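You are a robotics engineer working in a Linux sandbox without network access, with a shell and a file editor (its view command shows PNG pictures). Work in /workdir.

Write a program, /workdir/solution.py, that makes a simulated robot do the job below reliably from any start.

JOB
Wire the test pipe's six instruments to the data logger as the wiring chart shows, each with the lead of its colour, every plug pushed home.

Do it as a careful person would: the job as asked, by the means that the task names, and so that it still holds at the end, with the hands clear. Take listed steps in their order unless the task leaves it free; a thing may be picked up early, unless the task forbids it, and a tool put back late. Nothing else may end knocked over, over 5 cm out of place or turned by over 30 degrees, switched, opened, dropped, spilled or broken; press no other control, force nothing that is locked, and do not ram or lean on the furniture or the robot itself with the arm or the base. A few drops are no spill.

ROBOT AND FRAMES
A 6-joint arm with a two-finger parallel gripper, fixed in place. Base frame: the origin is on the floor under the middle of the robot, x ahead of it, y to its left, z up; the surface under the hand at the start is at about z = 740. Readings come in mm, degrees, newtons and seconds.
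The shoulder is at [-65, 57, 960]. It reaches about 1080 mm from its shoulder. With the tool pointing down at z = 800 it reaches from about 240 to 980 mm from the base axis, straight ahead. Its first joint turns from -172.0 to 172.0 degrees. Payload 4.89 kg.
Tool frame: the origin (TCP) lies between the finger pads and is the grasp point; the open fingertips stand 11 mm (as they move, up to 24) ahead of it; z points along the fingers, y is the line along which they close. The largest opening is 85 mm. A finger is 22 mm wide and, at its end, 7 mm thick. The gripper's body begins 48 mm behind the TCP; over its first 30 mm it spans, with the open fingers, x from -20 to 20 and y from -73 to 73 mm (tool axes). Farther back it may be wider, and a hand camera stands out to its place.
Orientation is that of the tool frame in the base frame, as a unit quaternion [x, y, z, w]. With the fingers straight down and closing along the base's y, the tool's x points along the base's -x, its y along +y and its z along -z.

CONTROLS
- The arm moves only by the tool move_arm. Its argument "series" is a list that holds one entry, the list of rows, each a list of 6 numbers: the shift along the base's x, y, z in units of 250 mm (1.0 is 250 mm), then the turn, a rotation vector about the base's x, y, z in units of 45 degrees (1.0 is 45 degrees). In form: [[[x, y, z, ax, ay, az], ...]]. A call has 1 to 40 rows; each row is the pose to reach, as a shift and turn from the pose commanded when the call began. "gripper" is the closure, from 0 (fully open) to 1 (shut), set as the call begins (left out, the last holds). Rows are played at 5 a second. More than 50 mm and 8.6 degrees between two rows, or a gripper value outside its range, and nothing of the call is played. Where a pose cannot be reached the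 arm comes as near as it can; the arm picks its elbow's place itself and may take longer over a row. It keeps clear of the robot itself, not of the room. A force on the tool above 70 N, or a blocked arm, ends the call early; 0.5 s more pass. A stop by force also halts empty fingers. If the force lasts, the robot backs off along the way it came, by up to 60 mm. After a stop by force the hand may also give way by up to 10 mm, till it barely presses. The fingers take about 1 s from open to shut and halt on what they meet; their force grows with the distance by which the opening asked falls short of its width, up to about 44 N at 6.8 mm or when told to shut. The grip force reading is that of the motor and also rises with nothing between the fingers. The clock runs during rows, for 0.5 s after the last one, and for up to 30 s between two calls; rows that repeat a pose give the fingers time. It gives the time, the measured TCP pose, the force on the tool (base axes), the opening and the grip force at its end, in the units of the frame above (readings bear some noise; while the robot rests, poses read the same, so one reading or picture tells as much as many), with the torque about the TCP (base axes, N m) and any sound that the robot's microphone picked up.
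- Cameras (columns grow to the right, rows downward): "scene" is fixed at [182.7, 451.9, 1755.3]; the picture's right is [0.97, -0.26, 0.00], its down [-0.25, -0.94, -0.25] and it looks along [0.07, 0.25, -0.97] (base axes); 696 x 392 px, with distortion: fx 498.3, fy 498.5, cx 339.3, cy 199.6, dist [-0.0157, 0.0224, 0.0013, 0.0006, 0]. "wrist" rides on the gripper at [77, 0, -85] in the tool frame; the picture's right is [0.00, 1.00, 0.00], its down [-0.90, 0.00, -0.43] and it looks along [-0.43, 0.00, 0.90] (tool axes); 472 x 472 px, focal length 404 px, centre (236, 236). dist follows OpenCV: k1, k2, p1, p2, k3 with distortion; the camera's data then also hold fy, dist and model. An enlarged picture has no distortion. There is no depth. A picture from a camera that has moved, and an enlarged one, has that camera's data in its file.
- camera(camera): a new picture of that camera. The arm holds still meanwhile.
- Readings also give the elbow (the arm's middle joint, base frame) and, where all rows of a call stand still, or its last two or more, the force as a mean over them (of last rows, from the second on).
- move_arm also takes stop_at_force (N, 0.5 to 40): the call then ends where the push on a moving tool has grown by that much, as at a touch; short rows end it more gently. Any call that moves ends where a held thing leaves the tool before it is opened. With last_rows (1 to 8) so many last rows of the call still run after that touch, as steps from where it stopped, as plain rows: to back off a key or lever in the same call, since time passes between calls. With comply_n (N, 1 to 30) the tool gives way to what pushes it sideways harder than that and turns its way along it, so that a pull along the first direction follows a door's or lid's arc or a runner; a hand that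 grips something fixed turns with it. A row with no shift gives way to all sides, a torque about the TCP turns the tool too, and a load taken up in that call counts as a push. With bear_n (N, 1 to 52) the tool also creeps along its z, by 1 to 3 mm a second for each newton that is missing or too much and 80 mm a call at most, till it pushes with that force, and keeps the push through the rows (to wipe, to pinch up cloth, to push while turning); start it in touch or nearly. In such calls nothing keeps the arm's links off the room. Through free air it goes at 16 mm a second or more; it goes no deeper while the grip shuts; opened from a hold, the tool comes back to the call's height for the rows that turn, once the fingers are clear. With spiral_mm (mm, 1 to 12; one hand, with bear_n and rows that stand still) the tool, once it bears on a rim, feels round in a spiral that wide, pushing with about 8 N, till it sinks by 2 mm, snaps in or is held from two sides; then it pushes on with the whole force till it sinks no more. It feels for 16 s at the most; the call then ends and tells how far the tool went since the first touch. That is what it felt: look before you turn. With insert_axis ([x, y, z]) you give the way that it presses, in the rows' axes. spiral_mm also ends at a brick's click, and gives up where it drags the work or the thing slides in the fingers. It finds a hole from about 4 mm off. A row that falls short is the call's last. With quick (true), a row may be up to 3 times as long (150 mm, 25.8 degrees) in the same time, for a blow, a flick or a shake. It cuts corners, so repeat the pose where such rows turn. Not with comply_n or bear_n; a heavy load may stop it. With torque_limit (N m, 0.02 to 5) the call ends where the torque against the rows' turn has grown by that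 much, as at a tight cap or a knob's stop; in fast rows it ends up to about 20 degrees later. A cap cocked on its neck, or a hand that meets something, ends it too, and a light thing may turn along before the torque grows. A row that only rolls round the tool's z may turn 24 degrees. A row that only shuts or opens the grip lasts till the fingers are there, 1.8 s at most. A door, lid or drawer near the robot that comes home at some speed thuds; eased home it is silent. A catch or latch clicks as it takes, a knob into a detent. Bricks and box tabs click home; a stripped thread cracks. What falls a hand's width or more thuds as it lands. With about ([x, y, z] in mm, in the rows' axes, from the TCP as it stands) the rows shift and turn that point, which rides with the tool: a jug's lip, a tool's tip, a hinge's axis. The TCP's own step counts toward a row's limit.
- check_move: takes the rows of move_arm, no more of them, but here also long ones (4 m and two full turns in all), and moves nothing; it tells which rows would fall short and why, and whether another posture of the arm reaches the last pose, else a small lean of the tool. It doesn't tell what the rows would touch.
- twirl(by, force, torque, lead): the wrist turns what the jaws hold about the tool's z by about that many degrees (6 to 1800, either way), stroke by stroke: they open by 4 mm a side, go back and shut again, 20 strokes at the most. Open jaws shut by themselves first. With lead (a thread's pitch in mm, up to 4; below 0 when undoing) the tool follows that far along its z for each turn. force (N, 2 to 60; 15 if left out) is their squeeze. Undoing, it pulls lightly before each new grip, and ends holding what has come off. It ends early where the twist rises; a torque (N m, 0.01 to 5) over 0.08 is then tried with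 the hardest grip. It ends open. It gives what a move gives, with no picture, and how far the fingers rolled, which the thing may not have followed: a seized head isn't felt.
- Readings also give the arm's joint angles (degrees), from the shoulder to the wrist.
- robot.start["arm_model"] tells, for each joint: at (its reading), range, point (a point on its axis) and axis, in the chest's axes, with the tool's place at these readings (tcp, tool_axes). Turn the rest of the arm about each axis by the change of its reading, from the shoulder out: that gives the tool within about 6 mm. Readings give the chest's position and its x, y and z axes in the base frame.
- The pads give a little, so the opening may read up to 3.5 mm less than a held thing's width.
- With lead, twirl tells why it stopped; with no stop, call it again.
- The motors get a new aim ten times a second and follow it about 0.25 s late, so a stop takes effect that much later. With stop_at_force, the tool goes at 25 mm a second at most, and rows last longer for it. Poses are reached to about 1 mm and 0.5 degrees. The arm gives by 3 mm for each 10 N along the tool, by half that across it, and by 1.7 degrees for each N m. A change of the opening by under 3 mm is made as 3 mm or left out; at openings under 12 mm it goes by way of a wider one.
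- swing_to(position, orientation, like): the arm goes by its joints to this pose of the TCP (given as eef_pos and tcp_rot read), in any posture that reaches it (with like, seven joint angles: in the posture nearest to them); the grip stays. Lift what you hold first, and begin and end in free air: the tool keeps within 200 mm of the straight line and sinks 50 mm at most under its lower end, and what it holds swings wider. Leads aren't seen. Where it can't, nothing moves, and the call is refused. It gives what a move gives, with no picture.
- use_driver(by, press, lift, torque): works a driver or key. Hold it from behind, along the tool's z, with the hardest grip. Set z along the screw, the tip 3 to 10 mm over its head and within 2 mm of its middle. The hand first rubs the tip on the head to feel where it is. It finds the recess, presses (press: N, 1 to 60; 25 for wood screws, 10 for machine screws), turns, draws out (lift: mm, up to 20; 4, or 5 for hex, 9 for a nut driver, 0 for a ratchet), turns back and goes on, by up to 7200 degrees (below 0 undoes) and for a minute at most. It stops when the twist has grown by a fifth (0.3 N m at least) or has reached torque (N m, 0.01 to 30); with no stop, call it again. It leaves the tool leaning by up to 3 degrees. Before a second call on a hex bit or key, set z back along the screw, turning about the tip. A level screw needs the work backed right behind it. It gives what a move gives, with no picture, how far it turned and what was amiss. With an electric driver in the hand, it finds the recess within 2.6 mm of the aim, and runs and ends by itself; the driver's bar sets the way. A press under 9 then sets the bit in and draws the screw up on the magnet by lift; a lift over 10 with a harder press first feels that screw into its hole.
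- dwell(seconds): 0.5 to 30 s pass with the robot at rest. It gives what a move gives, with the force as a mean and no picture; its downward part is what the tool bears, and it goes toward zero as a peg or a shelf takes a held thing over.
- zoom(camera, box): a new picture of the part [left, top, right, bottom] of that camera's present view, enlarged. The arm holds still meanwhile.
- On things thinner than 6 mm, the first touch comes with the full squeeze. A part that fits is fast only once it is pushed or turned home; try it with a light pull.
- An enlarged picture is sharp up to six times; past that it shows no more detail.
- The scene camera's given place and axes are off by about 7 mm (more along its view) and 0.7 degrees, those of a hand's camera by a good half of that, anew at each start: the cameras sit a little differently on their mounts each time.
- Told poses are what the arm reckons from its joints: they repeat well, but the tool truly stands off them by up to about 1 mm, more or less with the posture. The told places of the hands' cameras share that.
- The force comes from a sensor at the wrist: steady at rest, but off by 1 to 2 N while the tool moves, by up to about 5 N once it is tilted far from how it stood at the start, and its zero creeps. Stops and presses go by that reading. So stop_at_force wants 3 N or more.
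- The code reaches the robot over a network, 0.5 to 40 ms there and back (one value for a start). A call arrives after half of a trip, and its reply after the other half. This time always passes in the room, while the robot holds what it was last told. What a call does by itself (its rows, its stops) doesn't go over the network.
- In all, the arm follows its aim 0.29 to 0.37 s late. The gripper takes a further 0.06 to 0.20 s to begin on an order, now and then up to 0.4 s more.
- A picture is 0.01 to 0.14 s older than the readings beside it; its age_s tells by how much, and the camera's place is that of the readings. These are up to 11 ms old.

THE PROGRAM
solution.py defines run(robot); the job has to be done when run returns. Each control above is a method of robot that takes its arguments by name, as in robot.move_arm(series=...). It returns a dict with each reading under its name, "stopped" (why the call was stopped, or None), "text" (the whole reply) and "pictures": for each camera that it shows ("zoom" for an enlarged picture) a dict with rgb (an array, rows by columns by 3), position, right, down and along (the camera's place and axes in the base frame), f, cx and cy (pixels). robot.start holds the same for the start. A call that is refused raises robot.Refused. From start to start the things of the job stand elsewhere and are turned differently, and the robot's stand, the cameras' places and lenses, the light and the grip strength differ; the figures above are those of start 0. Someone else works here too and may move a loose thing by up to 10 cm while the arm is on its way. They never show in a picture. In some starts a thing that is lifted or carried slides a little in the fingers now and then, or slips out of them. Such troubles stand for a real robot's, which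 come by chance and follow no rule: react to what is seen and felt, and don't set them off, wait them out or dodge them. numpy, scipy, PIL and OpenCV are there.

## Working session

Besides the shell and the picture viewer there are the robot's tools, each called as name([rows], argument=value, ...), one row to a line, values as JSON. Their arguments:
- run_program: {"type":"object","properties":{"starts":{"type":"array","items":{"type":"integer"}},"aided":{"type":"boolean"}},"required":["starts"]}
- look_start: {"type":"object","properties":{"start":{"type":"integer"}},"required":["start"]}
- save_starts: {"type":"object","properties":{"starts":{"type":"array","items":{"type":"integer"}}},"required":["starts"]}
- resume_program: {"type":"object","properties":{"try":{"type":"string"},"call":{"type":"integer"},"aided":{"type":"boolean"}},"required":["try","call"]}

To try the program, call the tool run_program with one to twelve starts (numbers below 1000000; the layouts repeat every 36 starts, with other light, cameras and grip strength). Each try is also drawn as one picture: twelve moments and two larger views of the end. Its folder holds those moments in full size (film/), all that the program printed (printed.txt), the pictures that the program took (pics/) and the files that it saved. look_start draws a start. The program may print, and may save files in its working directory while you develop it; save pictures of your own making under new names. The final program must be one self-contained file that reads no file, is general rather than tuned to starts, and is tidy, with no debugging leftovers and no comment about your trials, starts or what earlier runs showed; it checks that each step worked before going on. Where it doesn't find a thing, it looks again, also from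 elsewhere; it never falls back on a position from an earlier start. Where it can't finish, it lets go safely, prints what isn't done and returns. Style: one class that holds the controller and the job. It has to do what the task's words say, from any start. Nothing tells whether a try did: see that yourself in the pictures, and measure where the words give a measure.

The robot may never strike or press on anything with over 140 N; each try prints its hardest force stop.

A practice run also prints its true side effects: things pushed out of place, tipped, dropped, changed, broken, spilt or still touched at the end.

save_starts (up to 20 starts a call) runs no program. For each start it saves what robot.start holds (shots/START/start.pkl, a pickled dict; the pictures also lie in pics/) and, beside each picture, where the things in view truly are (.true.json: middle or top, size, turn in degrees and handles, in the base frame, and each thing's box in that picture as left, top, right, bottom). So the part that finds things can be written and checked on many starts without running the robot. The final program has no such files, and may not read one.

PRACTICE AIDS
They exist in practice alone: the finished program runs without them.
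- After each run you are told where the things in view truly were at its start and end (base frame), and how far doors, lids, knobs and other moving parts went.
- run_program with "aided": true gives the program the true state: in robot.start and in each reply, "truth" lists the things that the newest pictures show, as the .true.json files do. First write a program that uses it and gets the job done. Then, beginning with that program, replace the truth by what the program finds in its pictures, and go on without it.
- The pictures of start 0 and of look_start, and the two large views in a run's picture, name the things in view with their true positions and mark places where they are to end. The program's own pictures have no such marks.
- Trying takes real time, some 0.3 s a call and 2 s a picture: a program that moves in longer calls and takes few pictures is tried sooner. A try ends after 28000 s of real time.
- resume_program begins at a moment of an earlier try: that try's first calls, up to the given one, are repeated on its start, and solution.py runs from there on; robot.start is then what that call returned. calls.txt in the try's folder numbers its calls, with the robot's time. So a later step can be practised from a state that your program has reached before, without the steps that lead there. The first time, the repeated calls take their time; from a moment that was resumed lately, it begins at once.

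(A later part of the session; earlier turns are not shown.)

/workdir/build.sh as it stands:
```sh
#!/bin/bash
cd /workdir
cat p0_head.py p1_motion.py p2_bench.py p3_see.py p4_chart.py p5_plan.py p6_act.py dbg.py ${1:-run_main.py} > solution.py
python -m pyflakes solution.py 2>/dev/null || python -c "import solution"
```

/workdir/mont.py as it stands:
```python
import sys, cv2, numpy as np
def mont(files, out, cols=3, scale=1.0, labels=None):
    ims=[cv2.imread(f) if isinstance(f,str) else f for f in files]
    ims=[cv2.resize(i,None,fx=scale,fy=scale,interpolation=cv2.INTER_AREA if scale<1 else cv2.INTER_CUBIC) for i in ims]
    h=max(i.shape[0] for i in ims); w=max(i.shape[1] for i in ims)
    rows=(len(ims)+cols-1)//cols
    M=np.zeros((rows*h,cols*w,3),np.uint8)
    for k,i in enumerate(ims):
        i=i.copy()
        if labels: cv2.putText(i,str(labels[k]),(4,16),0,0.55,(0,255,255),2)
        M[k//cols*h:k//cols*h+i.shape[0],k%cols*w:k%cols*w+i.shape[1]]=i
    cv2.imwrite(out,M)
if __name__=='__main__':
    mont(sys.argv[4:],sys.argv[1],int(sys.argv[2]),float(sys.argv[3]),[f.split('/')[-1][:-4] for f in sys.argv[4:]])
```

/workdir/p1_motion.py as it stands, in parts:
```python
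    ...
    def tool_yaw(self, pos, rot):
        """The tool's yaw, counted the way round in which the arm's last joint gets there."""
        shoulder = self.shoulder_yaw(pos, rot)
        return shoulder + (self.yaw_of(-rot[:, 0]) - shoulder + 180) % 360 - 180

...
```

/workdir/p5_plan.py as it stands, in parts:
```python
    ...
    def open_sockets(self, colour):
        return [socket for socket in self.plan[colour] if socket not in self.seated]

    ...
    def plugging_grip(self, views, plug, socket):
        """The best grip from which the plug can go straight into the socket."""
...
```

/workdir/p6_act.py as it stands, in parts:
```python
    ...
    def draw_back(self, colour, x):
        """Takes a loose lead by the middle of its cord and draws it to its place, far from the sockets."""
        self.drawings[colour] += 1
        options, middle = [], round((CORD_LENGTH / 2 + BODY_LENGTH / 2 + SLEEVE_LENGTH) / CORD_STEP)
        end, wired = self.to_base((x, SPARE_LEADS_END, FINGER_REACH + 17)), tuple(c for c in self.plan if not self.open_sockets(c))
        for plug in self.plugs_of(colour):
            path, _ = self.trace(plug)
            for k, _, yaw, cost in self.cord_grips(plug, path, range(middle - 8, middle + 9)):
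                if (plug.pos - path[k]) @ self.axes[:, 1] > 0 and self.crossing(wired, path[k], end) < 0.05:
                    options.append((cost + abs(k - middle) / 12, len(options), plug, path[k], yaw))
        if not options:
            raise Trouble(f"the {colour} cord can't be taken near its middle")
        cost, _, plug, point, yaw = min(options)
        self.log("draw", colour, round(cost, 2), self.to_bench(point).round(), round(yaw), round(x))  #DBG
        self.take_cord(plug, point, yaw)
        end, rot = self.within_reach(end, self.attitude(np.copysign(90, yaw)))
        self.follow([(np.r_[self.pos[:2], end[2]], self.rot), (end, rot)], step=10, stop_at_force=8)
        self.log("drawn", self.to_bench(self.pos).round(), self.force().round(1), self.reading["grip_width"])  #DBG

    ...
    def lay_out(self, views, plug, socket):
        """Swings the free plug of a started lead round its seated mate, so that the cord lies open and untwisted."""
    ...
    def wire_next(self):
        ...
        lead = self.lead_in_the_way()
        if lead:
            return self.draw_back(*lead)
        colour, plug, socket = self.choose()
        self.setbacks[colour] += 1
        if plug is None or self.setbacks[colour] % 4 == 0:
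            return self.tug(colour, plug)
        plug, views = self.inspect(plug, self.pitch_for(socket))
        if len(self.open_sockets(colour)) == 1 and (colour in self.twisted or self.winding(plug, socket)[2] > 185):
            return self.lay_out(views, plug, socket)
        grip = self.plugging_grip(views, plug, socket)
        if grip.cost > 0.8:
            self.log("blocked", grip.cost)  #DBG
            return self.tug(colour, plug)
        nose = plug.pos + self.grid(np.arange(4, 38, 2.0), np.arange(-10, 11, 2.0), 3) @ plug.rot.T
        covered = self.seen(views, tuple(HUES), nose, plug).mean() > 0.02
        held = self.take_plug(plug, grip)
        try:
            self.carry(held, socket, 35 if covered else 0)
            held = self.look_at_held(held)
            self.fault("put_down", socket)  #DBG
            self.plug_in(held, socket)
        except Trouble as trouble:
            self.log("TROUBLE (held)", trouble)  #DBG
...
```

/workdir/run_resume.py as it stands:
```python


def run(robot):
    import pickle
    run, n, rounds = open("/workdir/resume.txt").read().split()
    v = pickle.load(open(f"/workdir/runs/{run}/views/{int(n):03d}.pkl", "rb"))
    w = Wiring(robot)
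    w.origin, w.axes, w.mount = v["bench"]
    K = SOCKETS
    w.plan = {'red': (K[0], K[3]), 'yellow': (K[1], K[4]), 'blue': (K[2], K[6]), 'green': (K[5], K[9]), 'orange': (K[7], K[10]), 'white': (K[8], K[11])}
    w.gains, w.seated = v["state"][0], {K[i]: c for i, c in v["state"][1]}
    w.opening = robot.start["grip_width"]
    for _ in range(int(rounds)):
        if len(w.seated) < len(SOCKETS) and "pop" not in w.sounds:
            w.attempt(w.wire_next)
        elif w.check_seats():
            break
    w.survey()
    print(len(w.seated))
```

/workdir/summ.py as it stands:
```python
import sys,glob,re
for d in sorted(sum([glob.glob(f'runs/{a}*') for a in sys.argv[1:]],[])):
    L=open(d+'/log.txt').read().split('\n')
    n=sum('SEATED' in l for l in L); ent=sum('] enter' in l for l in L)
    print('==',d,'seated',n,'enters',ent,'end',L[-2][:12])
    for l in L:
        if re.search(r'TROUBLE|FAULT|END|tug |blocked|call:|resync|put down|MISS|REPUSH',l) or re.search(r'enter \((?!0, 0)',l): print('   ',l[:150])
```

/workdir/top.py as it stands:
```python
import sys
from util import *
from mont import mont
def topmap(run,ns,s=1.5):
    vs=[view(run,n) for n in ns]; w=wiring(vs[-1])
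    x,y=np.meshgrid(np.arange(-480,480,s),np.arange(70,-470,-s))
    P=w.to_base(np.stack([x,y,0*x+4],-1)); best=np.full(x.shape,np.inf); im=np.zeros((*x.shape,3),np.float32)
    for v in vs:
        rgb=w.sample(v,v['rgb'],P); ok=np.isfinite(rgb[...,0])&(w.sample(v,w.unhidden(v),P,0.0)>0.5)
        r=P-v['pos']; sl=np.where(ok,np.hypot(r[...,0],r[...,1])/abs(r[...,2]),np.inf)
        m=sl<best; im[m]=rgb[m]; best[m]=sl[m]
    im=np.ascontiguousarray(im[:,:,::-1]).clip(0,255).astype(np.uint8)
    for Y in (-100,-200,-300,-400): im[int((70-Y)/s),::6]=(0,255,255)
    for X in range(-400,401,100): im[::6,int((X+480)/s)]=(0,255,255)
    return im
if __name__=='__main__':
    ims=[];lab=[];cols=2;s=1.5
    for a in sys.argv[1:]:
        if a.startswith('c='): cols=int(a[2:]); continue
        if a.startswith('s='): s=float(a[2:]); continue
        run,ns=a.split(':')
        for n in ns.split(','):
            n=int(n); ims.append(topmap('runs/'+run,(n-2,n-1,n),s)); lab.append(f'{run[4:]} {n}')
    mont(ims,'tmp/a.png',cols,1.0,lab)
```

View /workdir/tmp/a.png

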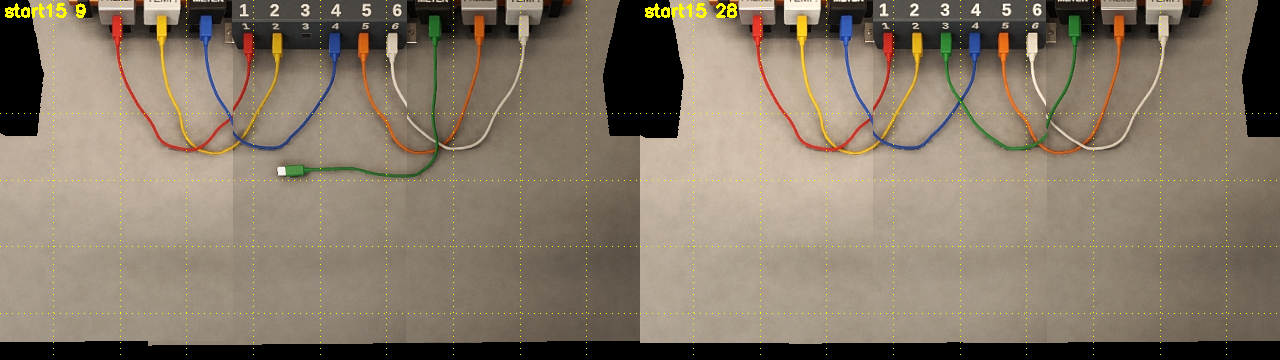

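```bash
cd /workdir && python - <<'E'
s=open('p6_act.py').read()
s=s.replace('''        if len(self.open_sockets(colour)) == 1 and (colour in self.twisted or self.winding(plug, socket)[2] > 185):
            return self.lay_out(views, plug, socket)
        grip = self.plugging_grip(views, plug, socket)
''','''        grip = self.plugging_grip(views, plug, socket)
        _, side, winding = self.winding(plug, socket)
        folded = abs(side * self.tool_yaw(grip.pos, grip.rot) - winding) > 90
        if len(self.open_sockets(colour)) == 1 and (folded or colour in self.twisted):
            return self.lay_out(views, plug, socket)
''')
open('p6_act.py','w').write(s)
E
cat > callof.sh <<'E'
#!/bin/bash
grep -E "camera|zoom" /workdir/runs/$1/calls.txt | sed -n "$2p"
E
chmod +x callof.sh; ./callof.sh 015_start34 97; ./callof.sh 015_start19 83; ./callof.sh 015_start20 83; python top.py 015_start34:99,130,137,144 015_start17:110 015_start27:133 s=1.7 c=2; grep -E "places" runs/015_start34/log.txt | sed -n '16,17p' | cut -c1-120
```

```text
468 754.5 s camera
400 663.5 s camera
393 657.4 s camera
[761 v99] places y(26,-235,4|0.99) y(-62,-235,6|0.99) g(267,-114,-69|0.67) {'green': 3.35}
[792 v105] places y(26,-235,4|0.99) y(-62,-235,5|0.98) g(264,-102,-57|0.88) {'green': 1.3}
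```

View /workdir/tmp/a.png

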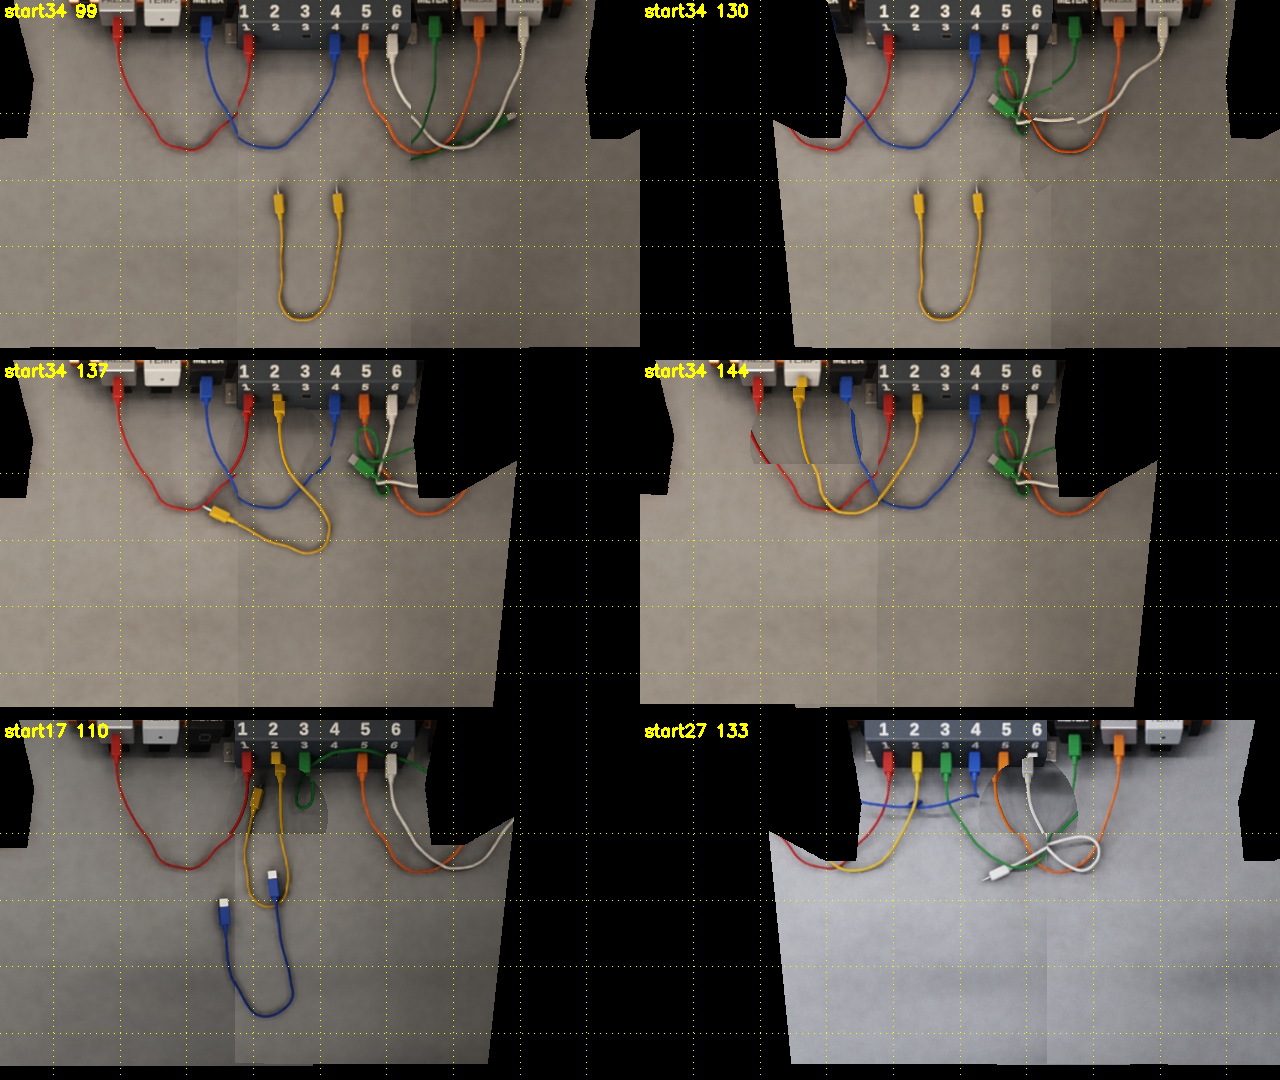

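```bash
cd /workdir && sed -i 's/range(middle - 8, middle + 9)/range(middle - 14, middle + 15)/' p6_act.py && echo "015_start19 83 2" > resume.txt && ./build.sh run_resume.py
```

```text
(no output)
```

resume_program(try="015_start19", call=400)

```text
start 19: the program ran to its end; ended at 788 s after 71 calls; force stops 0; side effects: none; picture: runs/019_start19/film.png
truly, at the start (base frame, mm): red lead middle [54.0, 789.0, 743.0]; red plug middle [97.0, 892.0, 746.0], turned -40.0 degrees; red plug middle [147.0, 851.0, 746.0], turned -40.0 degrees; yellow lead middle [210.0, 661.0, 744.0]; yellow plug middle [307.0, 723.0, 746.0], turned -72.0 degrees; yellow plug middle [320.0, 659.0, 746.0], turned -73.0 degrees; blue lead middle [163.0, 679.0, 744.0]; blue plug middle [196.0, 787.0, 746.0], turned -34.0 degrees; blue plug middle [248.0, 752.0, 747.0], turned -36.0 degrees; green lead middle [560.0, 298.0, 743.0]; green plug middle [561.0, 411.0, 746.0], turned -17.0 degrees; green plug middle [623.0, 392.0, 746.0], turned -17.0 degrees; orange lead middle [392.0, 485.0, 744.0]; orange plug middle [382.0, 592.0, 746.0], turned -11.0 degrees; orange plug middle [445.0, 586.0, 747.0], turned -16.0 degrees; white lead middle [430.0, 489.0, 743.0]
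truly, at the end (base frame, mm): red lead middle [188.0, 774.0, 763.0]; red plug middle [191.0, 913.0, 789.0], turned -45.0 degrees; red plug middle [322.0, 761.0, 776.0], turned -45.0 degrees; yellow lead middle [99.0, 513.0, 744.0]; yellow plug middle [160.0, 612.0, 746.0], turned -42.0 degrees; yellow plug middle [200.0, 558.0, 746.0], turned -44.0 degrees; blue lead middle [-1.0, 556.0, 743.0]; blue plug middle [78.0, 670.0, 746.0], turned -46.0 degrees; blue plug middle [89.0, 559.0, 747.0], turned -37.0 degrees; green lead middle [392.0, 570.0, 765.0]; green plug middle [380.0, 706.0, 776.0], turned -45.0 degrees; green plug middle [532.0, 574.0, 789.0], turned -45.0 degrees; orange lead middle [440.0, 519.0, 762.0]; orange plug middle [435.0, 647.0, 776.0], turned -45.0 degrees; orange plug middle [573.0, 531.0, 789.0], turned -45.0 degrees; white lead middle [477.0, 486.0, 762.0]
8
```

```bash
cd /workdir && grep -vE "options|seat |held|push" runs/019_start19/log.txt | cut -c1-160; ./build.sh
```

```text
[672 v3] places y(-43,-247,0|0.98) y(-110,-237,3|0.98) b(-209,-254,-1|0.98) b(-123,-325,7|0.97) g(290,-135,-83|0.98) {'green': 0}
[682 v5] inspect green [ 290.8 -133.7    8.1] [ 6.4 -1.7 -1.6] 0.87 0.87
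[682 v5] lay out green 276 (120, 280) -171 96 0.4
[694 v5] grasp [ 289.  -133.8   26.7] 0.4 [ 0.1 -1.1  0.3] [ 0.1 -1.   0.4] 12.8 42.9
[734 v9] places y(-43,-247,-1|0.98) y(-109,-237,2|0.94) b(-208,-254,-2|0.98) b(-122,-325,7|0.96) g(-49,-168,91|0.94) {'green': 0}
[743 v11] inspect green [ -50.5 -166.5    6.7] [-1.796e+02  1.000e-01  5.000e-01] 0.92 0.96
[749 v11] grasp [ -47.  -166.4   27.1] 0.02 [ 0.  -0.9  0.7] [-0.  -0.7  0.4] 14.8 43.3
[766 v12] enter (0, 0) 4.9 [-0.3  0.1] [ 1.5 -5.4  0.6]
[769 v12] SEATED green port 3 False
```

run_program(starts=[21,23,24,25,26,28,29,30,31,32,33,35])

```text
start 21: the program ran to its end; ended at 1089 s after 701 calls; force stops 0; side effects: none; picture: runs/020_start21/film.png
truly, at the start (base frame, mm): red lead middle [25.0, 766.0, 743.0]; red plug middle [84.0, 861.0, 746.0], turned -49.0 degrees; red plug middle [126.0, 813.0, 746.0], turned -49.0 degrees; yellow lead middle [212.0, 664.0, 749.0]; yellow plug middle [298.0, 733.0, 746.0], turned -67.0 degrees; yellow plug middle [323.0, 674.0, 746.0], turned -67.0 degrees; blue lead middle [174.0, 607.0, 743.0]; blue plug middle [157.0, 718.0, 746.0], turned -8.0 degrees; blue plug middle [220.0, 709.0, 746.0], turned -8.0 degrees; green lead middle [485.0, 365.0, 743.0]; green plug middle [534.0, 466.0, 746.0], turned -43.0 degrees; green plug middle [581.0, 422.0, 746.0], turned -43.0 degrees; orange lead middle [326.0, 513.0, 743.0]; orange plug middle [360.0, 619.0, 746.0], turned -33.0 degrees; orange plug middle [412.0, 583.0, 746.0], turned -39.0 degrees; white lead middle [392.0, 413.0, 743.0]
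truly, at the end (base frame, mm): red lead middle [188.0, 775.0, 763.0]; red plug middle [191.0, 913.0, 789.0], turned -45.0 degrees; red plug middle [322.0, 761.0, 776.0], turned -45.0 degrees; yellow lead middle [221.0, 738.0, 766.0]; yellow plug middle [235.0, 872.0, 789.0], turned -45.0 degrees; yellow plug middle [352.0, 734.0, 776.0], turned -45.0 degrees; blue lead middle [273.0, 689.0, 764.0]; blue plug middle [277.0, 829.0, 789.0], turned -45.0 degrees; blue plug middle [408.0, 677.0, 776.0], turned -45.0 degrees; green lead middle [391.0, 571.0, 766.0]; green plug middle [380.0, 705.0, 776.0], turned -45.0 degrees; green plug middle [532.0, 574.0, 789.0], turned -45.0 degrees; orange lead middle [440.0, 518.0, 762.0]; orange plug middle [435.0, 647.0, 776.0], turned -45.0 degrees; orange plug middle [573.0, 531.0, 789.0], turned -45.0 degrees; white lead middle [475.0, 486.0, 764.0]
setback: the fingers met something on the way down
setback: the fingers met something on the way down
all six instruments are wired

start 23: the program ran to its end; ended at 1018 s after 638 calls; force stops 0; side effects: none; picture: runs/020_start23/film.png
truly, at the start (base frame, mm): red lead middle [76.0, 845.0, 743.0]; red plug middle [61.0, 955.0, 746.0], turned -9.0 degrees; red plug middle [124.0, 945.0, 746.0], turned -9.0 degrees; yellow lead middle [199.0, 644.0, 743.0]; yellow plug middle [264.0, 736.0, 746.0], turned -52.0 degrees; yellow plug middle [304.0, 686.0, 746.0], turned -51.0 degrees; blue lead middle [140.0, 592.0, 744.0]; blue plug middle [167.0, 701.0, 746.0], turned -32.0 degrees; blue plug middle [221.0, 671.0, 747.0], turned -31.0 degrees; green lead middle [452.0, 341.0, 743.0]; green plug middle [504.0, 441.0, 746.0], turned -44.0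 degrees; green plug middle [550.0, 396.0, 746.0], turned -44.0 degrees; orange lead middle [289.0, 592.0, 743.0]; orange plug middle [366.0, 672.0, 746.0], turned -60.0 degrees; orange plug middle [397.0, 616.0, 746.0], turned -60.0 degrees; white lead middle [379.0, 530.0, 743.0]
truly, at the end (base frame, mm): red lead middle [153.0, 810.0, 763.0]; red plug middle [156.0, 948.0, 789.0], turned -46.0 degrees; red plug middle [287.0, 796.0, 776.0], turned -45.0 degrees; yellow lead middle [187.0, 771.0, 764.0]; yellow plug middle [200.0, 907.0, 789.0], turned -45.0 degrees; yellow plug middle [317.0, 769.0, 776.0], turned -45.0 degrees; blue lead middle [238.0, 725.0, 763.0]; blue plug middle [242.0, 864.0, 789.0], turned -45.0 degrees; blue plug middle [373.0, 713.0, 776.0], turned -45.0 degrees; green lead middle [357.0, 606.0, 761.0]; green plug middle [345.0, 741.0, 776.0], turned -45.0 degrees; green plug middle [497.0, 610.0, 789.0], turned -45.0 degrees; orange lead middle [405.0, 553.0, 764.0]; orange plug middle [400.0, 683.0, 776.0], turned -45.0 degrees; orange plug middle [538.0, 566.0, 789.0], turned -45.0 degrees; white lead middle [441.0, 521.0, 763.0]
setback: the yellow cord is not where it was seen
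all six instruments are wired

start 24: the program ran to its end; ended at 1000 s after 640 calls; force stops 0; side effects: none; picture: runs/020_start24/film.png
truly, at the start (base frame, mm): red lead middle [11.0, 757.0, 743.0]; red plug middle [88.0, 838.0, 746.0], turned -60.0 degrees; red plug middle [119.0, 783.0, 746.0], turned -60.0 degrees; yellow lead middle [222.0, 660.0, 743.0]; yellow plug middle [293.0, 749.0, 746.0], turned -55.0 degrees; yellow plug middle [330.0, 696.0, 746.0], turned -55.0 degrees; blue lead middle [95.0, 707.0, 743.0]; blue plug middle [181.0, 780.0, 746.0], turned -66.0 degrees; blue plug middle [207.0, 721.0, 746.0], turned -66.0 degrees; green lead middle [424.0, 281.0, 743.0]; green plug middle [441.0, 393.0, 746.0], turned -25.0 degrees; green plug middle [499.0, 365.0, 746.0], turned -25.0 degrees; orange lead middle [313.0, 533.0, 743.0]; orange plug middle [376.0, 624.0, 746.0], turned -51.0 degrees; orange plug middle [416.0, 574.0, 746.0], turned -51.0 degrees; white lead middle [429.0, 484.0, 743.0]
truly, at the end (base frame, mm): red lead middle [188.0, 772.0, 767.0]; red plug middle [191.0, 913.0, 789.0], turned -45.0 degrees; red plug middle [322.0, 761.0, 776.0], turned -45.0 degrees; yellow lead middle [222.0, 737.0, 762.0]; yellow plug middle [235.0, 872.0, 789.0], turned -45.0 degrees; yellow plug middle [352.0, 734.0, 776.0], turned -45.0 degrees; blue lead middle [273.0, 689.0, 764.0]; blue plug middle [277.0, 829.0, 789.0], turned -45.0 degrees; blue plug middle [408.0, 677.0, 776.0], turned -45.0 degrees; green lead middle [392.0, 571.0, 761.0]; green plug middle [380.0, 705.0, 775.0], turned -45.0 degrees; green plug middle [532.0, 575.0, 789.0], turned -45.0 degrees; orange lead middle [440.0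, 518.0, 764.0]; orange plug middle [435.0, 648.0, 776.0], turned -45.0 degrees; orange plug middle [573.0, 531.0, 789.0], turned -45.0 degrees; white lead middle [477.0, 486.0, 761.0]
setback: the fingers met something on the way down
all six instruments are wired

start 25: the program ran to its end; ended at 1013 s after 643 calls; force stops 0; side effects: none; picture: runs/020_start25/film.png
truly, at the start (base frame, mm): red lead middle [596.0, 555.0, 743.0]; red plug middle [698.0, 598.0, 746.0], turned -84.0 degrees; red plug middle [705.0, 534.0, 746.0], turned -84.0 degrees; yellow lead middle [517.0, 299.0, 743.0]; yellow plug middle [624.0, 336.0, 746.0], turned -87.0 degrees; yellow plug middle [627.0, 272.0, 746.0], turned -87.0 degrees; blue lead middle [549.0, 408.0, 743.0]; blue plug middle [655.0, 445.0, 746.0], turned -88.0 degrees; blue plug middle [658.0, 381.0, 746.0], turned -88.0 degrees; green lead middle [605.0, -100.0, 743.0]; green plug middle [680.0, -16.0, 746.0], turned -58.0 degrees; green plug middle [714.0, -70.0, 746.0], turned -58.0 degrees; orange lead middle [500.0, 183.0, 743.0]; orange plug middle [603.0, 230.0, 746.0], turned -79.0 degrees; orange plug middle [605.0, 171.0, 746.0], turned -79.0 degrees; white lead middle [469.0, 65.0, 762.0]
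truly, at the end (base frame, mm): red lead middle [630.0, 464.0, 761.0]; red plug middle [730.0, 560.0, 788.0], turned -90.0 degrees; red plug middle [715.0, 360.0, 776.0], turned -90.0 degrees; yellow lead middle [626.0, 415.0, 763.0]; yellow plug middle [732.0, 500.0, 789.0], turned -90.0 degrees; yellow plug middle [717.0, 320.0, 776.0], turned -90.0 degrees; blue lead middle [631.0, 345.0, 763.0]; blue plug middle [732.0, 440.0, 788.0], turned -90.0 degrees; blue plug middle [717.0, 240.0, 776.0], turned -90.0 degrees; green lead middle [631.0, 177.0, 760.0]; green plug middle [717.0, 280.0, 776.0], turned -90.0 degrees; green plug middle [732.0, 80.0, 789.0], turned -90.0 degrees; orange lead middle [628.0, 106.0, 762.0]; orange plug middle [716.0, 200.0, 776.0], turned -90.0 degrees; orange plug middle [731.0, 20.0, 789.0], turned -90.0 degrees; white lead middle [632.0, 51.0, 765.0]
setback: the white cord is not where it was seen
setback: the fingers met something on the way down
all six instruments are wired

start 26: the program ran to its end; ended at 955 s after 622 calls; force stops 0; side effects: none; picture: runs/020_start26/film.png
truly, at the start (base frame, mm): red lead middle [53.0, 688.0, 743.0]; red plug middle [127.0, 772.0, 746.0], turned -58.0 degrees; red plug middle [161.0, 717.0, 746.0], turned -58.0 degrees; yellow lead middle [217.0, 575.0, 744.0]; yellow plug middle [315.0, 634.0, 747.0], turned -74.0 degrees; yellow plug middle [330.0, 572.0, 746.0], turned -76.0 degrees; blue lead middle [203.0, 617.0, 744.0]; blue plug middle [226.0, 719.0, 746.0], turned -36.0 degrees; blue plug middle [291.0, 699.0, 746.0], turned -33.0 degrees; green lead middle [486.0, 336.0, 743.0]; green plug middle [570.0, 412.0, 746.0], turned -59.0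 degrees; green plug middle [597.0, 355.0, 746.0], turned -66.0 degrees; orange lead middle [372.0, 460.0, 743.0]; orange plug middle [406.0, 565.0, 746.0], turned -35.0 degrees; orange plug middle [459.0, 529.0, 746.0], turned -35.0 degrees; white lead middle [381.0, 360.0, 743.0]
truly, at the end (base frame, mm): red lead middle [224.0, 739.0, 763.0]; red plug middle [227.0, 877.0, 789.0], turned -45.0 degrees; red plug middle [358.0, 725.0, 776.0], turned -45.0 degrees; yellow lead middle [257.0, 700.0, 764.0]; yellow plug middle [271.0, 836.0, 789.0], turned -45.0 degrees; yellow plug middle [386.0, 698.0, 776.0], turned -46.0 degrees; blue lead middle [309.0, 654.0, 764.0]; blue plug middle [313.0, 794.0, 789.0], turned -45.0 degrees; blue plug middle [444.0, 642.0, 776.0], turned -45.0 degrees; green lead middle [428.0, 536.0, 761.0]; green plug middle [415.0, 670.0, 776.0], turned -45.0 degrees; green plug middle [568.0, 539.0, 789.0], turned -45.0 degrees; orange lead middle [475.0, 483.0, 764.0]; orange plug middle [471.0, 612.0, 776.0], turned -45.0 degrees; orange plug middle [609.0, 495.0, 789.0], turned -45.0 degrees; white lead middle [512.0, 450.0, 764.0]
all six instruments are wired

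start 28: the program ran to its end; ended at 991 s after 621 calls; force stops 0; side effects: none; picture: runs/020_start28/film.png
truly, at the start (base frame, mm): red lead middle [164.0, 800.0, 743.0]; red plug middle [235.0, 885.0, 746.0], turned -57.0 degrees; red plug middle [270.0, 832.0, 746.0], turned -57.0 degrees; yellow lead middle [367.0, 577.0, 743.0]; yellow plug middle [377.0, 690.0, 746.0], turned -22.0 degrees; yellow plug middle [437.0, 666.0, 746.0], turned -22.0 degrees; blue lead middle [220.0, 666.0, 743.0]; blue plug middle [290.0, 754.0, 746.0], turned -55.0 degrees; blue plug middle [327.0, 701.0, 746.0], turned -55.0 degrees; green lead middle [609.0, 332.0, 743.0]; green plug middle [659.0, 433.0, 746.0], turned -43.0 degrees; green plug middle [706.0, 389.0, 746.0], turned -43.0 degrees; orange lead middle [405.0, 451.0, 743.0]; orange plug middle [426.0, 560.0, 746.0], turned -28.0 degrees; orange plug middle [483.0, 530.0, 746.0], turned -28.0 degrees; white lead middle [477.0, 367.0, 743.0]
truly, at the end (base frame, mm): red lead middle [294.0, 739.0, 764.0]; red plug middle [297.0, 877.0, 790.0], turned -45.0 degrees; red plug middle [428.0, 725.0, 776.0], turned -45.0 degrees; yellow lead middle [328.0, 701.0, 763.0]; yellow plug middle [342.0, 836.0, 789.0], turned -45.0 degrees; yellow plug middle [458.0, 699.0, 776.0], turned -45.0 degrees; blue lead middle [379.0, 654.0, 764.0]; blue plug middle [384.0, 794.0, 789.0], turned -45.0 degrees; blue plug middle [514.0, 642.0, 776.0], turned -45.0 degrees; green lead middle [497.0, 536.0, 763.0]; green plug middle [486.0, 670.0, 776.0], turned -45.0 degrees; green plug middle [638.0, 539.0, 789.0], turned -45.0 degrees; orange lead middle [546.0, 483.0, 762.0]; orange plug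 middle [542.0, 612.0, 776.0], turned -45.0 degrees; orange plug middle [679.0, 496.0, 789.0], turned -45.0 degrees; white lead middle [582.0, 450.0, 765.0]
all six instruments are wired

start 29: the program ran to its end; ended at 1223 s after 786 calls; force stops 0; side effects: none; picture: runs/020_start29/film.png
truly, at the start (base frame, mm): red lead middle [34.0, 715.0, 743.0]; red plug middle [55.0, 824.0, 746.0], turned -28.0 degrees; red plug middle [112.0, 794.0, 746.0], turned -28.0 degrees; yellow lead middle [231.0, 633.0, 745.0]; yellow plug middle [276.0, 736.0, 746.0], turned -44.0 degrees; yellow plug middle [323.0, 692.0, 746.0], turned -44.0 degrees; blue lead middle [161.0, 645.0, 743.0]; blue plug middle [147.0, 757.0, 746.0], turned -10.0 degrees; blue plug middle [210.0, 746.0, 746.0], turned -10.0 degrees; green lead middle [448.0, 351.0, 743.0]; green plug middle [535.0, 423.0, 746.0], turned -67.0 degrees; green plug middle [560.0, 364.0, 746.0], turned -67.0 degrees; orange lead middle [248.0, 527.0, 743.0]; orange plug middle [271.0, 635.0, 746.0], turned -29.0 degrees; orange plug middle [327.0, 604.0, 746.0], turned -29.0 degrees; white lead middle [431.0, 458.0, 743.0]
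truly, at the end (base frame, mm): red lead middle [189.0, 772.0, 768.0]; red plug middle [191.0, 913.0, 789.0], turned -45.0 degrees; red plug middle [322.0, 761.0, 776.0], turned -45.0 degrees; yellow lead middle [224.0, 736.0, 763.0]; yellow plug middle [236.0, 872.0, 789.0], turned -45.0 degrees; yellow plug middle [352.0, 734.0, 776.0], turned -45.0 degrees; blue lead middle [273.0, 689.0, 764.0]; blue plug middle [277.0, 829.0, 789.0], turned -45.0 degrees; blue plug middle [408.0, 677.0, 776.0], turned -45.0 degrees; green lead middle [391.0, 569.0, 766.0]; green plug middle [379.0, 704.0, 776.0], turned -44.0 degrees; green plug middle [532.0, 574.0, 789.0], turned -45.0 degrees; orange lead middle [440.0, 519.0, 763.0]; orange plug middle [435.0, 647.0, 777.0], turned -45.0 degrees; orange plug middle [573.0, 531.0, 789.0], turned -45.0 degrees; white lead middle [476.0, 486.0, 765.0]
setback: the yellow plug does not go into port 2
setback: the fingers met something on the way down
setback: the fingers met something on the way down
all six instruments are wired

start 30: the program ran to its end; ended at 1016 s after 650 calls; force stops 0; side effects: none; picture: runs/020_start30/film.png
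truly, at the start (base frame, mm): red lead middle [111.0, 741.0, 744.0]; red plug middle [121.0, 847.0, 746.0], turned -20.0 degrees; red plug middle [180.0, 832.0, 746.0], turned -26.0 degrees; yellow lead middle [278.0, 646.0, 743.0]; yellow plug middle [360.0, 724.0, 746.0], turned -63.0 degrees; yellow plug middle [389.0, 666.0, 746.0], turned -63.0 degrees; blue lead middle [172.0, 695.0, 743.0]; blue plug middle [249.0, 777.0, 746.0], turned -59.0 degrees; blue plug middle [281.0, 721.0, 746.0], turned -60.0 degrees; green lead middle [614.0, 332.0, 743.0]; green plug middle [622.0, 444.0, 746.0], turned -21.0 degrees; green plug middle [682.0, 422.0, 746.0], turned -21.0 degrees; orange lead middle [367.0, 477.0, 744.0]; orange plug middle [408.0, 581.0, 746.0], turned -35.0 degrees; orange plug middle [454.0, 543.0, 747.0], turned -36.0 degrees; white lead middle [395.0, 451.0, 744.0]
truly, at the end (base frame, mm): red lead middle [259.0, 774.0, 764.0]; red plug middle [262.0, 912.0, 790.0], turned -45.0 degrees; red plug middle [393.0, 761.0, 776.0], turned -45.0 degrees; yellow lead middle [292.0, 737.0, 764.0]; yellow plug middle [306.0, 872.0, 789.0], turned -45.0 degrees; yellow plug middle [423.0, 734.0, 776.0], turned -45.0 degrees; blue lead middle [344.0, 690.0, 763.0]; blue plug middle [348.0, 829.0, 789.0], turned -45.0 degrees; blue plug middle [479.0, 677.0, 776.0], turned -45.0 degrees; green lead middle [463.0, 571.0, 762.0]; green plug middle [451.0, 705.0, 776.0], turned -45.0 degrees; green plug middle [603.0, 574.0, 789.0], turned -45.0 degrees; orange lead middle [511.0, 519.0, 763.0]; orange plug middle [506.0, 647.0, 776.0], turned -45.0 degrees; orange plug middle [644.0, 531.0, 789.0], turned -45.0 degrees; white lead middle [547.0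, 485.0, 766.0]
setback: the orange cord can't be taken near its middle
setback: the orange cord can't be taken near its middle
all six instruments are wired

start 31: the program ran to its end; ended at 1240 s after 834 calls; force stops 0; side effects: none; picture: runs/020_start31/film.png
truly, at the start (base frame, mm): red lead middle [585.0, 696.0, 743.0]; red plug middle [696.0, 697.0, 746.0], turned -106.0 degrees; red plug middle [678.0, 635.0, 746.0], turned -106.0 degrees; yellow lead middle [568.0, 434.0, 743.0]; yellow plug middle [680.0, 420.0, 746.0], turned -114.0 degrees; yellow plug middle [655.0, 361.0, 746.0], turned -114.0 degrees; blue lead middle [461.0, 447.0, 743.0]; blue plug middle [563.0, 496.0, 746.0], turned -81.0 degrees; blue plug middle [572.0, 433.0, 747.0], turned -81.0 degrees; green lead middle [577.0, 22.0, 743.0]; green plug middle [689.0, 31.0, 746.0], turned -102.0 degrees; green plug middle [676.0, -32.0, 746.0], turned -102.0 degrees; orange lead middle [545.0, 247.0, 743.0]; orange plug middle [641.0, 304.0, 746.0], turned -76.0 degrees; orange plug middle [656.0, 241.0, 746.0], turned -76.0 degrees; white lead middle [575.0, 104.0, 743.0]
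truly, at the end (base frame, mm): red lead middle [631.0, 514.0, 763.0]; red plug middle [731.0, 610.0, 789.0], turned -90.0 degrees; red plug middle [716.0, 410.0, 776.0], turned -90.0 degrees; yellow lead middle [627.0, 464.0, 763.0]; yellow plug middle [733.0, 550.0, 789.0], turned -90.0 degrees; yellow plug middle [718.0, 370.0, 776.0], turned -90.0 degrees; blue lead middle [630.0, 394.0, 763.0]; blue plug middle [732.0, 490.0, 789.0], turned -90.0 degrees; blue plug middle [717.0, 290.0, 775.0], turned -90.0 degrees; green lead middle [631.0, 227.0, 762.0]; green plug middle [717.0, 330.0, 776.0], turned -90.0 degrees; green plug middle [733.0, 130.0, 789.0], turned -90.0 degrees; orange lead middle [627.0, 156.0, 764.0]; orange plug middle [716.0, 250.0, 776.0], turned -90.0 degrees; orange plug middle [731.0, 70.0, 789.0], turned -90.0 degrees; white lead middle [631.0, 106.0, 762.0]
all six instruments are wired

start 32: the program ran to its end; ended at 966 s after 613 calls; force stops 0; side effects: none; picture: runs/020_start32/film.png
truly, at the start (base frame, mm): red lead middle [95.0, 732.0, 743.0]; red plug middle [118.0, 841.0, 746.0], turned -28.0 degrees; red plug middle [174.0, 810.0, 746.0], turned -28.0 degrees; yellow lead middle [308.0, 609.0, 743.0]; yellow plug middle [371.0, 703.0, 746.0], turned -51.0 degrees; yellow plug middle [412.0, 653.0, 746.0], turned -51.0 degrees; blue lead middle [230.0, 728.0, 743.0]; blue plug middle [300.0, 816.0, 746.0], turned -55.0 degrees; blue plug middle [336.0, 764.0, 746.0], turned -55.0 degrees; green lead middle [449.0, 299.0, 743.0]; green plug middle [523.0, 383.0, 746.0], turned -58.0 degrees; green plug middle [557.0, 329.0, 746.0], turned -58.0 degrees; orange lead middle [366.0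, 518.0, 743.0]; orange plug middle [443.0, 599.0, 746.0], turned -60.0 degrees; orange plug middle [474.0, 543.0, 746.0], turned -60.0 degrees; white lead middle [443.0, 446.0, 743.0]
truly, at the end (base frame, mm): red lead middle [259.0, 774.0, 764.0]; red plug middle [262.0, 912.0, 790.0], turned -45.0 degrees; red plug middle [393.0, 761.0, 776.0], turned -45.0 degrees; yellow lead middle [292.0, 737.0, 762.0]; yellow plug middle [306.0, 872.0, 789.0], turned -45.0 degrees; yellow plug middle [423.0, 734.0, 776.0], turned -45.0 degrees; blue lead middle [344.0, 689.0, 763.0]; blue plug middle [348.0, 829.0, 789.0], turned -45.0 degrees; blue plug middle [479.0, 677.0, 776.0], turned -45.0 degrees; green lead middle [462.0, 572.0, 762.0]; green plug middle [451.0, 705.0, 776.0], turned -45.0 degrees; green plug middle [603.0, 574.0, 789.0], turned -45.0 degrees; orange lead middle [511.0, 518.0, 764.0]; orange plug middle [506.0, 648.0, 776.0], turned -45.0 degrees; orange plug middle [644.0, 531.0, 789.0], turned -45.0 degrees; white lead middle [547.0, 486.0, 763.0]
all six instruments are wired

start 33: the program ran to its end; ended at 967 s after 616 calls; force stops 0; side effects: none; picture: runs/020_start33/film.png
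truly, at the start (base frame, mm): red lead middle [558.0, 490.0, 744.0]; red plug middle [633.0, 571.0, 746.0], turned -57.0 degrees; red plug middle [667.0, 518.0, 746.0], turned -61.0 degrees; yellow lead middle [550.0, 262.0, 743.0]; yellow plug middle [662.0, 282.0, 746.0], turned -96.0 degrees; yellow plug middle [655.0, 218.0, 746.0], turned -96.0 degrees; blue lead middle [597.0, 415.0, 743.0]; blue plug middle [709.0, 421.0, 746.0], turned -101.0 degrees; blue plug middle [695.0, 359.0, 746.0], turned -105.0 degrees; green lead middle [503.0, -113.0, 743.0]; green plug middle [610.0, -76.0, 746.0], turned -88.0 degrees; green plug middle [612.0, -140.0, 746.0], turned -88.0 degrees; orange lead middle [570.0, 165.0, 743.0]; orange plug middle [681.0, 165.0, 746.0], turned -107.0 degrees; orange plug middle [663.0, 104.0, 746.0], turned -107.0 degrees; white lead middle [529.0, -19.0, 743.0]
truly, at the end (base frame, mm): red lead middle [629.0, 413.0, 767.0]; red plug middle [731.0, 510.0, 789.0], turned -90.0 degrees; red plug middle [716.0, 310.0, 776.0], turned -90.0 degrees; yellow lead middle [628.0, 365.0, 762.0]; yellow plug middle [733.0, 450.0, 789.0], turned -90.0 degrees; yellow plug middle [718.0, 270.0, 776.0], turned -90.0 degrees; blue lead middle [631.0, 295.0, 764.0]; blue plug middle [732.0, 390.0, 789.0], turned -90.0 degrees; blue plug middle [717.0, 190.0, 776.0], turned -90.0 degrees; green lead middle [631.0, 128.0, 762.0]; green plug middle [717.0, 230.0, 776.0], turned -90.0 degrees; green plug middle [732.0, 30.0, 788.0], turned -90.0 degrees; orange lead middle [628.0, 56.0, 762.0]; orange plug middle [716.0, 150.0, 776.0], turned -90.0 degrees; orange plug middle [731.0, -30.0, 789.0], turned -90.0 degrees; white lead middle [630.0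, 7.0, 765.0]
all six instruments are wired

start 35: the program ran to its end; ended at 1045 s after 666 calls; force stops 0; side effects: none; picture: runs/020_start35/film.png
truly, at the start (base frame, mm): red lead middle [593.0, 525.0, 743.0]; red plug middle [700.0, 495.0, 746.0], turned -123.0 degrees; red plug middle [665.0, 441.0, 746.0], turned -123.0 degrees; yellow lead middle [557.0, 235.0, 746.0]; yellow plug middle [632.0, 306.0, 746.0], turned -72.0 degrees; yellow plug middle [679.0, 251.0, 747.0], turned -72.0 degrees; blue lead middle [453.0, 386.0, 743.0]; blue plug middle [566.0, 392.0, 746.0], turned -104.0 degrees; blue plug middle [550.0, 330.0, 746.0], turned -104.0 degrees; green lead middle [565.0, -106.0, 743.0]; green plug middle [678.0, -113.0, 746.0], turned -110.0 degrees; green plug middle [656.0, -173.0, 746.0], turned -110.0 degrees; orange lead middle [551.0, 208.0, 743.0]; orange plug middle [669.0, 173.0, 746.0], turned -116.0 degrees; orange plug middle [615.0, 136.0, 746.0], turned -111.0 degrees; white lead middle [519.0, 37.0, 743.0]
truly, at the end (base frame, mm): red lead middle [631.0, 415.0, 762.0]; red plug middle [730.0, 510.0, 789.0], turned -90.0 degrees; red plug middle [716.0, 310.0, 776.0], turned -90.0 degrees; yellow lead middle [628.0, 366.0, 764.0]; yellow plug middle [733.0, 450.0, 789.0], turned -90.0 degrees; yellow plug middle [718.0, 270.0, 776.0], turned -90.0 degrees; blue lead middle [630.0, 294.0, 763.0]; blue plug middle [732.0, 390.0, 789.0], turned -90.0 degrees; blue plug middle [716.0, 191.0, 776.0], turned -90.0 degrees; green lead middle [631.0, 127.0, 761.0]; green plug middle [717.0, 230.0, 776.0], turned -90.0 degrees; green plug middle [733.0, 30.0, 789.0], turned -90.0 degrees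; orange lead middle [628.0, 56.0, 762.0]; orange plug middle [716.0, 150.0, 776.0], turned -90.0 degrees; orange plug middle [731.0, -30.0, 789.0], turned -90.0 degrees; white lead middle [630.0, 7.0, 765.0]
setback: the fingers met something on the way down
all six instruments are wired
```

```bash
cd /workdir; ls runs/020_start29 runs/020_start29/film | head -30 | tr '\n' ' '; echo; for d in runs/020_*; do echo -n "${d#*_start}: "; grep "\] seat " $d/log.txt | tail -12 | sed -E 's/.*\[ *(-?[0-9.]+) .*\] [0-9.]+$/\1/' | tr '\n' ' '; echo; done; python summ.py 020_ | grep -v "stopped in row 1[6-8]" | grep -v END | cut -c1-110
```

```text
runs/020_start29: calls.txt film film.png log.txt pics printed.txt solution.py views  runs/020_start29/film: 00_0s.png 01_40s.png 02_84s.png 03_143s.png 04_209s.png 05_293s.png 06_409s.png 07_567s.png 08_740s.png 09_916s.png 10_1070s.png 11_1223s.png 
21: 0.38 0.91 -0.19 -0.84 -0.58 -1.17 -0.9 -0.79 -0.45 -0.07 0.07 0.83 
23: 0.39 0.53 0.22 -0.64 -0.53 -0.71 -0.75 -0.65 1.06 0.3 0.85 0.92 
24: 0.21 0.36 -0.05 -0.72 -0.92 -0.27 -0.83 -0.57 -0.04 0.16 0.48 0.81 
25: 0.98 1.13 0.18 0.28 0.33 -0.87 -0.89 -0.77 -0.29 0.01 0.63 0.6 
26: 0.34 0.5 -0.02 -0.42 0.77 -0.47 -0.32 -0.47 0.02 0.58 0.81 1.42 
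28: 0.49 0.67 0.28 -0.64 -0.51 -0.69 -0.53 -0.45 -0.62 0.3 0.42 0.55 
29: -0.3 -0.01 -0.37 -0.91 -1.11 0.56 -0.77 -0.9 -0.65 0.06 0.4 0.61 
30: 0.23 0.89 0.44 -0.11 -0.27 -0.77 -0.49 -0.47 -0.8 0.2 0.22 0.65 
31: 0.12 0.44 0.38 -0.92 -0.96 -1.11 -0.39 -1.03 -0.38 -0.3 -0.02 0.57 
32: 0.01 0.24 0.07 -0.65 -0.53 -0.55 -0.72 -0.67 0.15 0.36 0.59 0.82 
33: 0.82 0.75 0.07 -0.49 -0.64 -0.74 -1.06 -0.63 -0.61 0.46 0.61 0.57 
35: 0.48 0.63 0.48 -0.49 -0.6 -0.78 0.47 -0.66 -0.14 0.51 0.62 1.11 
== runs/020_start21 seated 12 enters 12 end [1089 v147] 
    [629 v80] TROUBLE the fingers met something on the way down
    [767 v99] TROUBLE the fingers met something on the way down
    [842 v111] blocked inf
    [842 v111] tug white 0.28 6 [ 207. -211.    6.] -80 0 [-47.  -8.   0.]
    [1034 v135] REPUSH inlet pressure
== runs/020_start23 seated 12 enters 12 end [1018 v134] 
    [242 v33] TROUBLE the yellow cord is not where it was seen
    [964 v122] REPUSH inlet pressure
== runs/020_start24 seated 12 enters 12 end [1000 v134] 
    [280 v38] TROUBLE the fingers met something on the way down
== runs/020_start25 seated 12 enters 12 end [1012 v137] 
    [49 v13] TROUBLE the white cord is not where it was seen
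    [259 v37] TROUBLE the fingers met something on the way down
== runs/020_start26 seated 12 enters 13 end [955 v130] E
    [546 v71] enter (0, 2) 4.4 [-0.4  0.7] [-1.1 -4.2 -1.3]
== runs/020_start28 seated 12 enters 12 end [991 v129] E
== runs/020_start29 seated 12 enters 20 end [1223 v161] 
    [373 v47] enter (0, 2) 1.8 [-0.6  2.1] [  0.3 -12.8   2.4]
    [402 v49] enter (0, -2) 6.0 [ 0.  -1.7] [ 0.2 -0.6  0.5]
    [442 v52] enter (2.5, 0) 6.0 [ 2.8 -0.1] [ 0.2 -0.6  0.1]
    [457 v53] enter (-2.5, 0) 6.5 [-2.4  0.1] [-0.1 -0.7  0.3]
    [467 v54] TROUBLE (held) the yellow plug does not go into port 2
    [467 v54] put down [-63. -80.   6.]
    [473 v54]   call: stopped in row 11: the force on the tool changed b None [ 0.1 -0.1  0.4]
    [476 v54]   call: stopped in row 4: the force on the tool changed by None [0.9 0.  1.6]
    [478 v55] TROUBLE the yellow plug does not go into port 2
    [780 v95] TROUBLE the fingers met something on the way down
    [856 v107] blocked 5.834999752044678
    [856 v107] tug orange 0.3 6 [  52. -207.    6.] -86 0 [48.  4.  0.]
    [956 v121] TROUBLE the fingers met something on the way down
== runs/020_start30 seated 12 enters 17 end [1016 v136] 
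    [630 v78] enter (0, 2) 4.7 [-0.1  1.3] [ 0.5 -4.8 -0.2]
    [643 v79]   call: stopped in row 8: the force on the tool changed by None [-30.8 -28.7   7.9]
    [649 v80] enter (0, -2) 0.9 [ 0.3 -1.2] [ -0.4 -16.7   3.1]
    [738 v93] TROUBLE the orange cord can't be taken near its middle
    [749 v96] TROUBLE the orange cord can't be taken near its middle
== runs/020_start31 seated 12 enters 12 end [1240 v187] 
    [807 v118] blocked 6.500876140594483
    [807 v118] tug orange 0.31 6 [  74. -231.    6.] 15 0 [ 12. -46.   0.]
    [988 v143] blocked 6.430451965332032
    [988 v143] tug orange 0.28 6 [  87. -276.    6.] 15 0 [ 12. -46.   0.]
    [1023 v150] blocked 5.33444185256958
    [1023 v150] tug orange 1.48 6 [  96. -318.    6.] 4 0 [  3. -48.   0.]
    [1051 v155] tug orange 3.12 6 [  94. -361.    6.] -19 -60 [-47.  -9.   0.]
== runs/020_start32 seated 12 enters 15 end [966 v128] E
    [686 v85] enter (0, 2) 1.1 [-0.2  1.1] [ -1.  -17.2   2.3]
    [698 v87] enter (0, -2) 1.5 [-0.1  0.7] [  0.3 -15.2   6.5]
== runs/020_start33 seated 12 enters 12 end [967 v129] E
== runs/020_start35 seated 12 enters 13 end [1045 v143] 
    [711 v89] enter (0, 2) 4.7 [-0.2  3.1] [-1.7 -5.8  2.9]
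    [739 v95] blocked inf
    [739 v95] tug yellow 2.67 12 [ -82. -373.    5.] 35 0 [ 28. -39.   0.]
    [747 v96] TROUBLE the fingers met something on the way down
    [879 v115] blocked inf
    [879 v115] tug yellow 0.4 7 [ -61. -296.    6.] 12 0 [ 10. -47.   0.]
```

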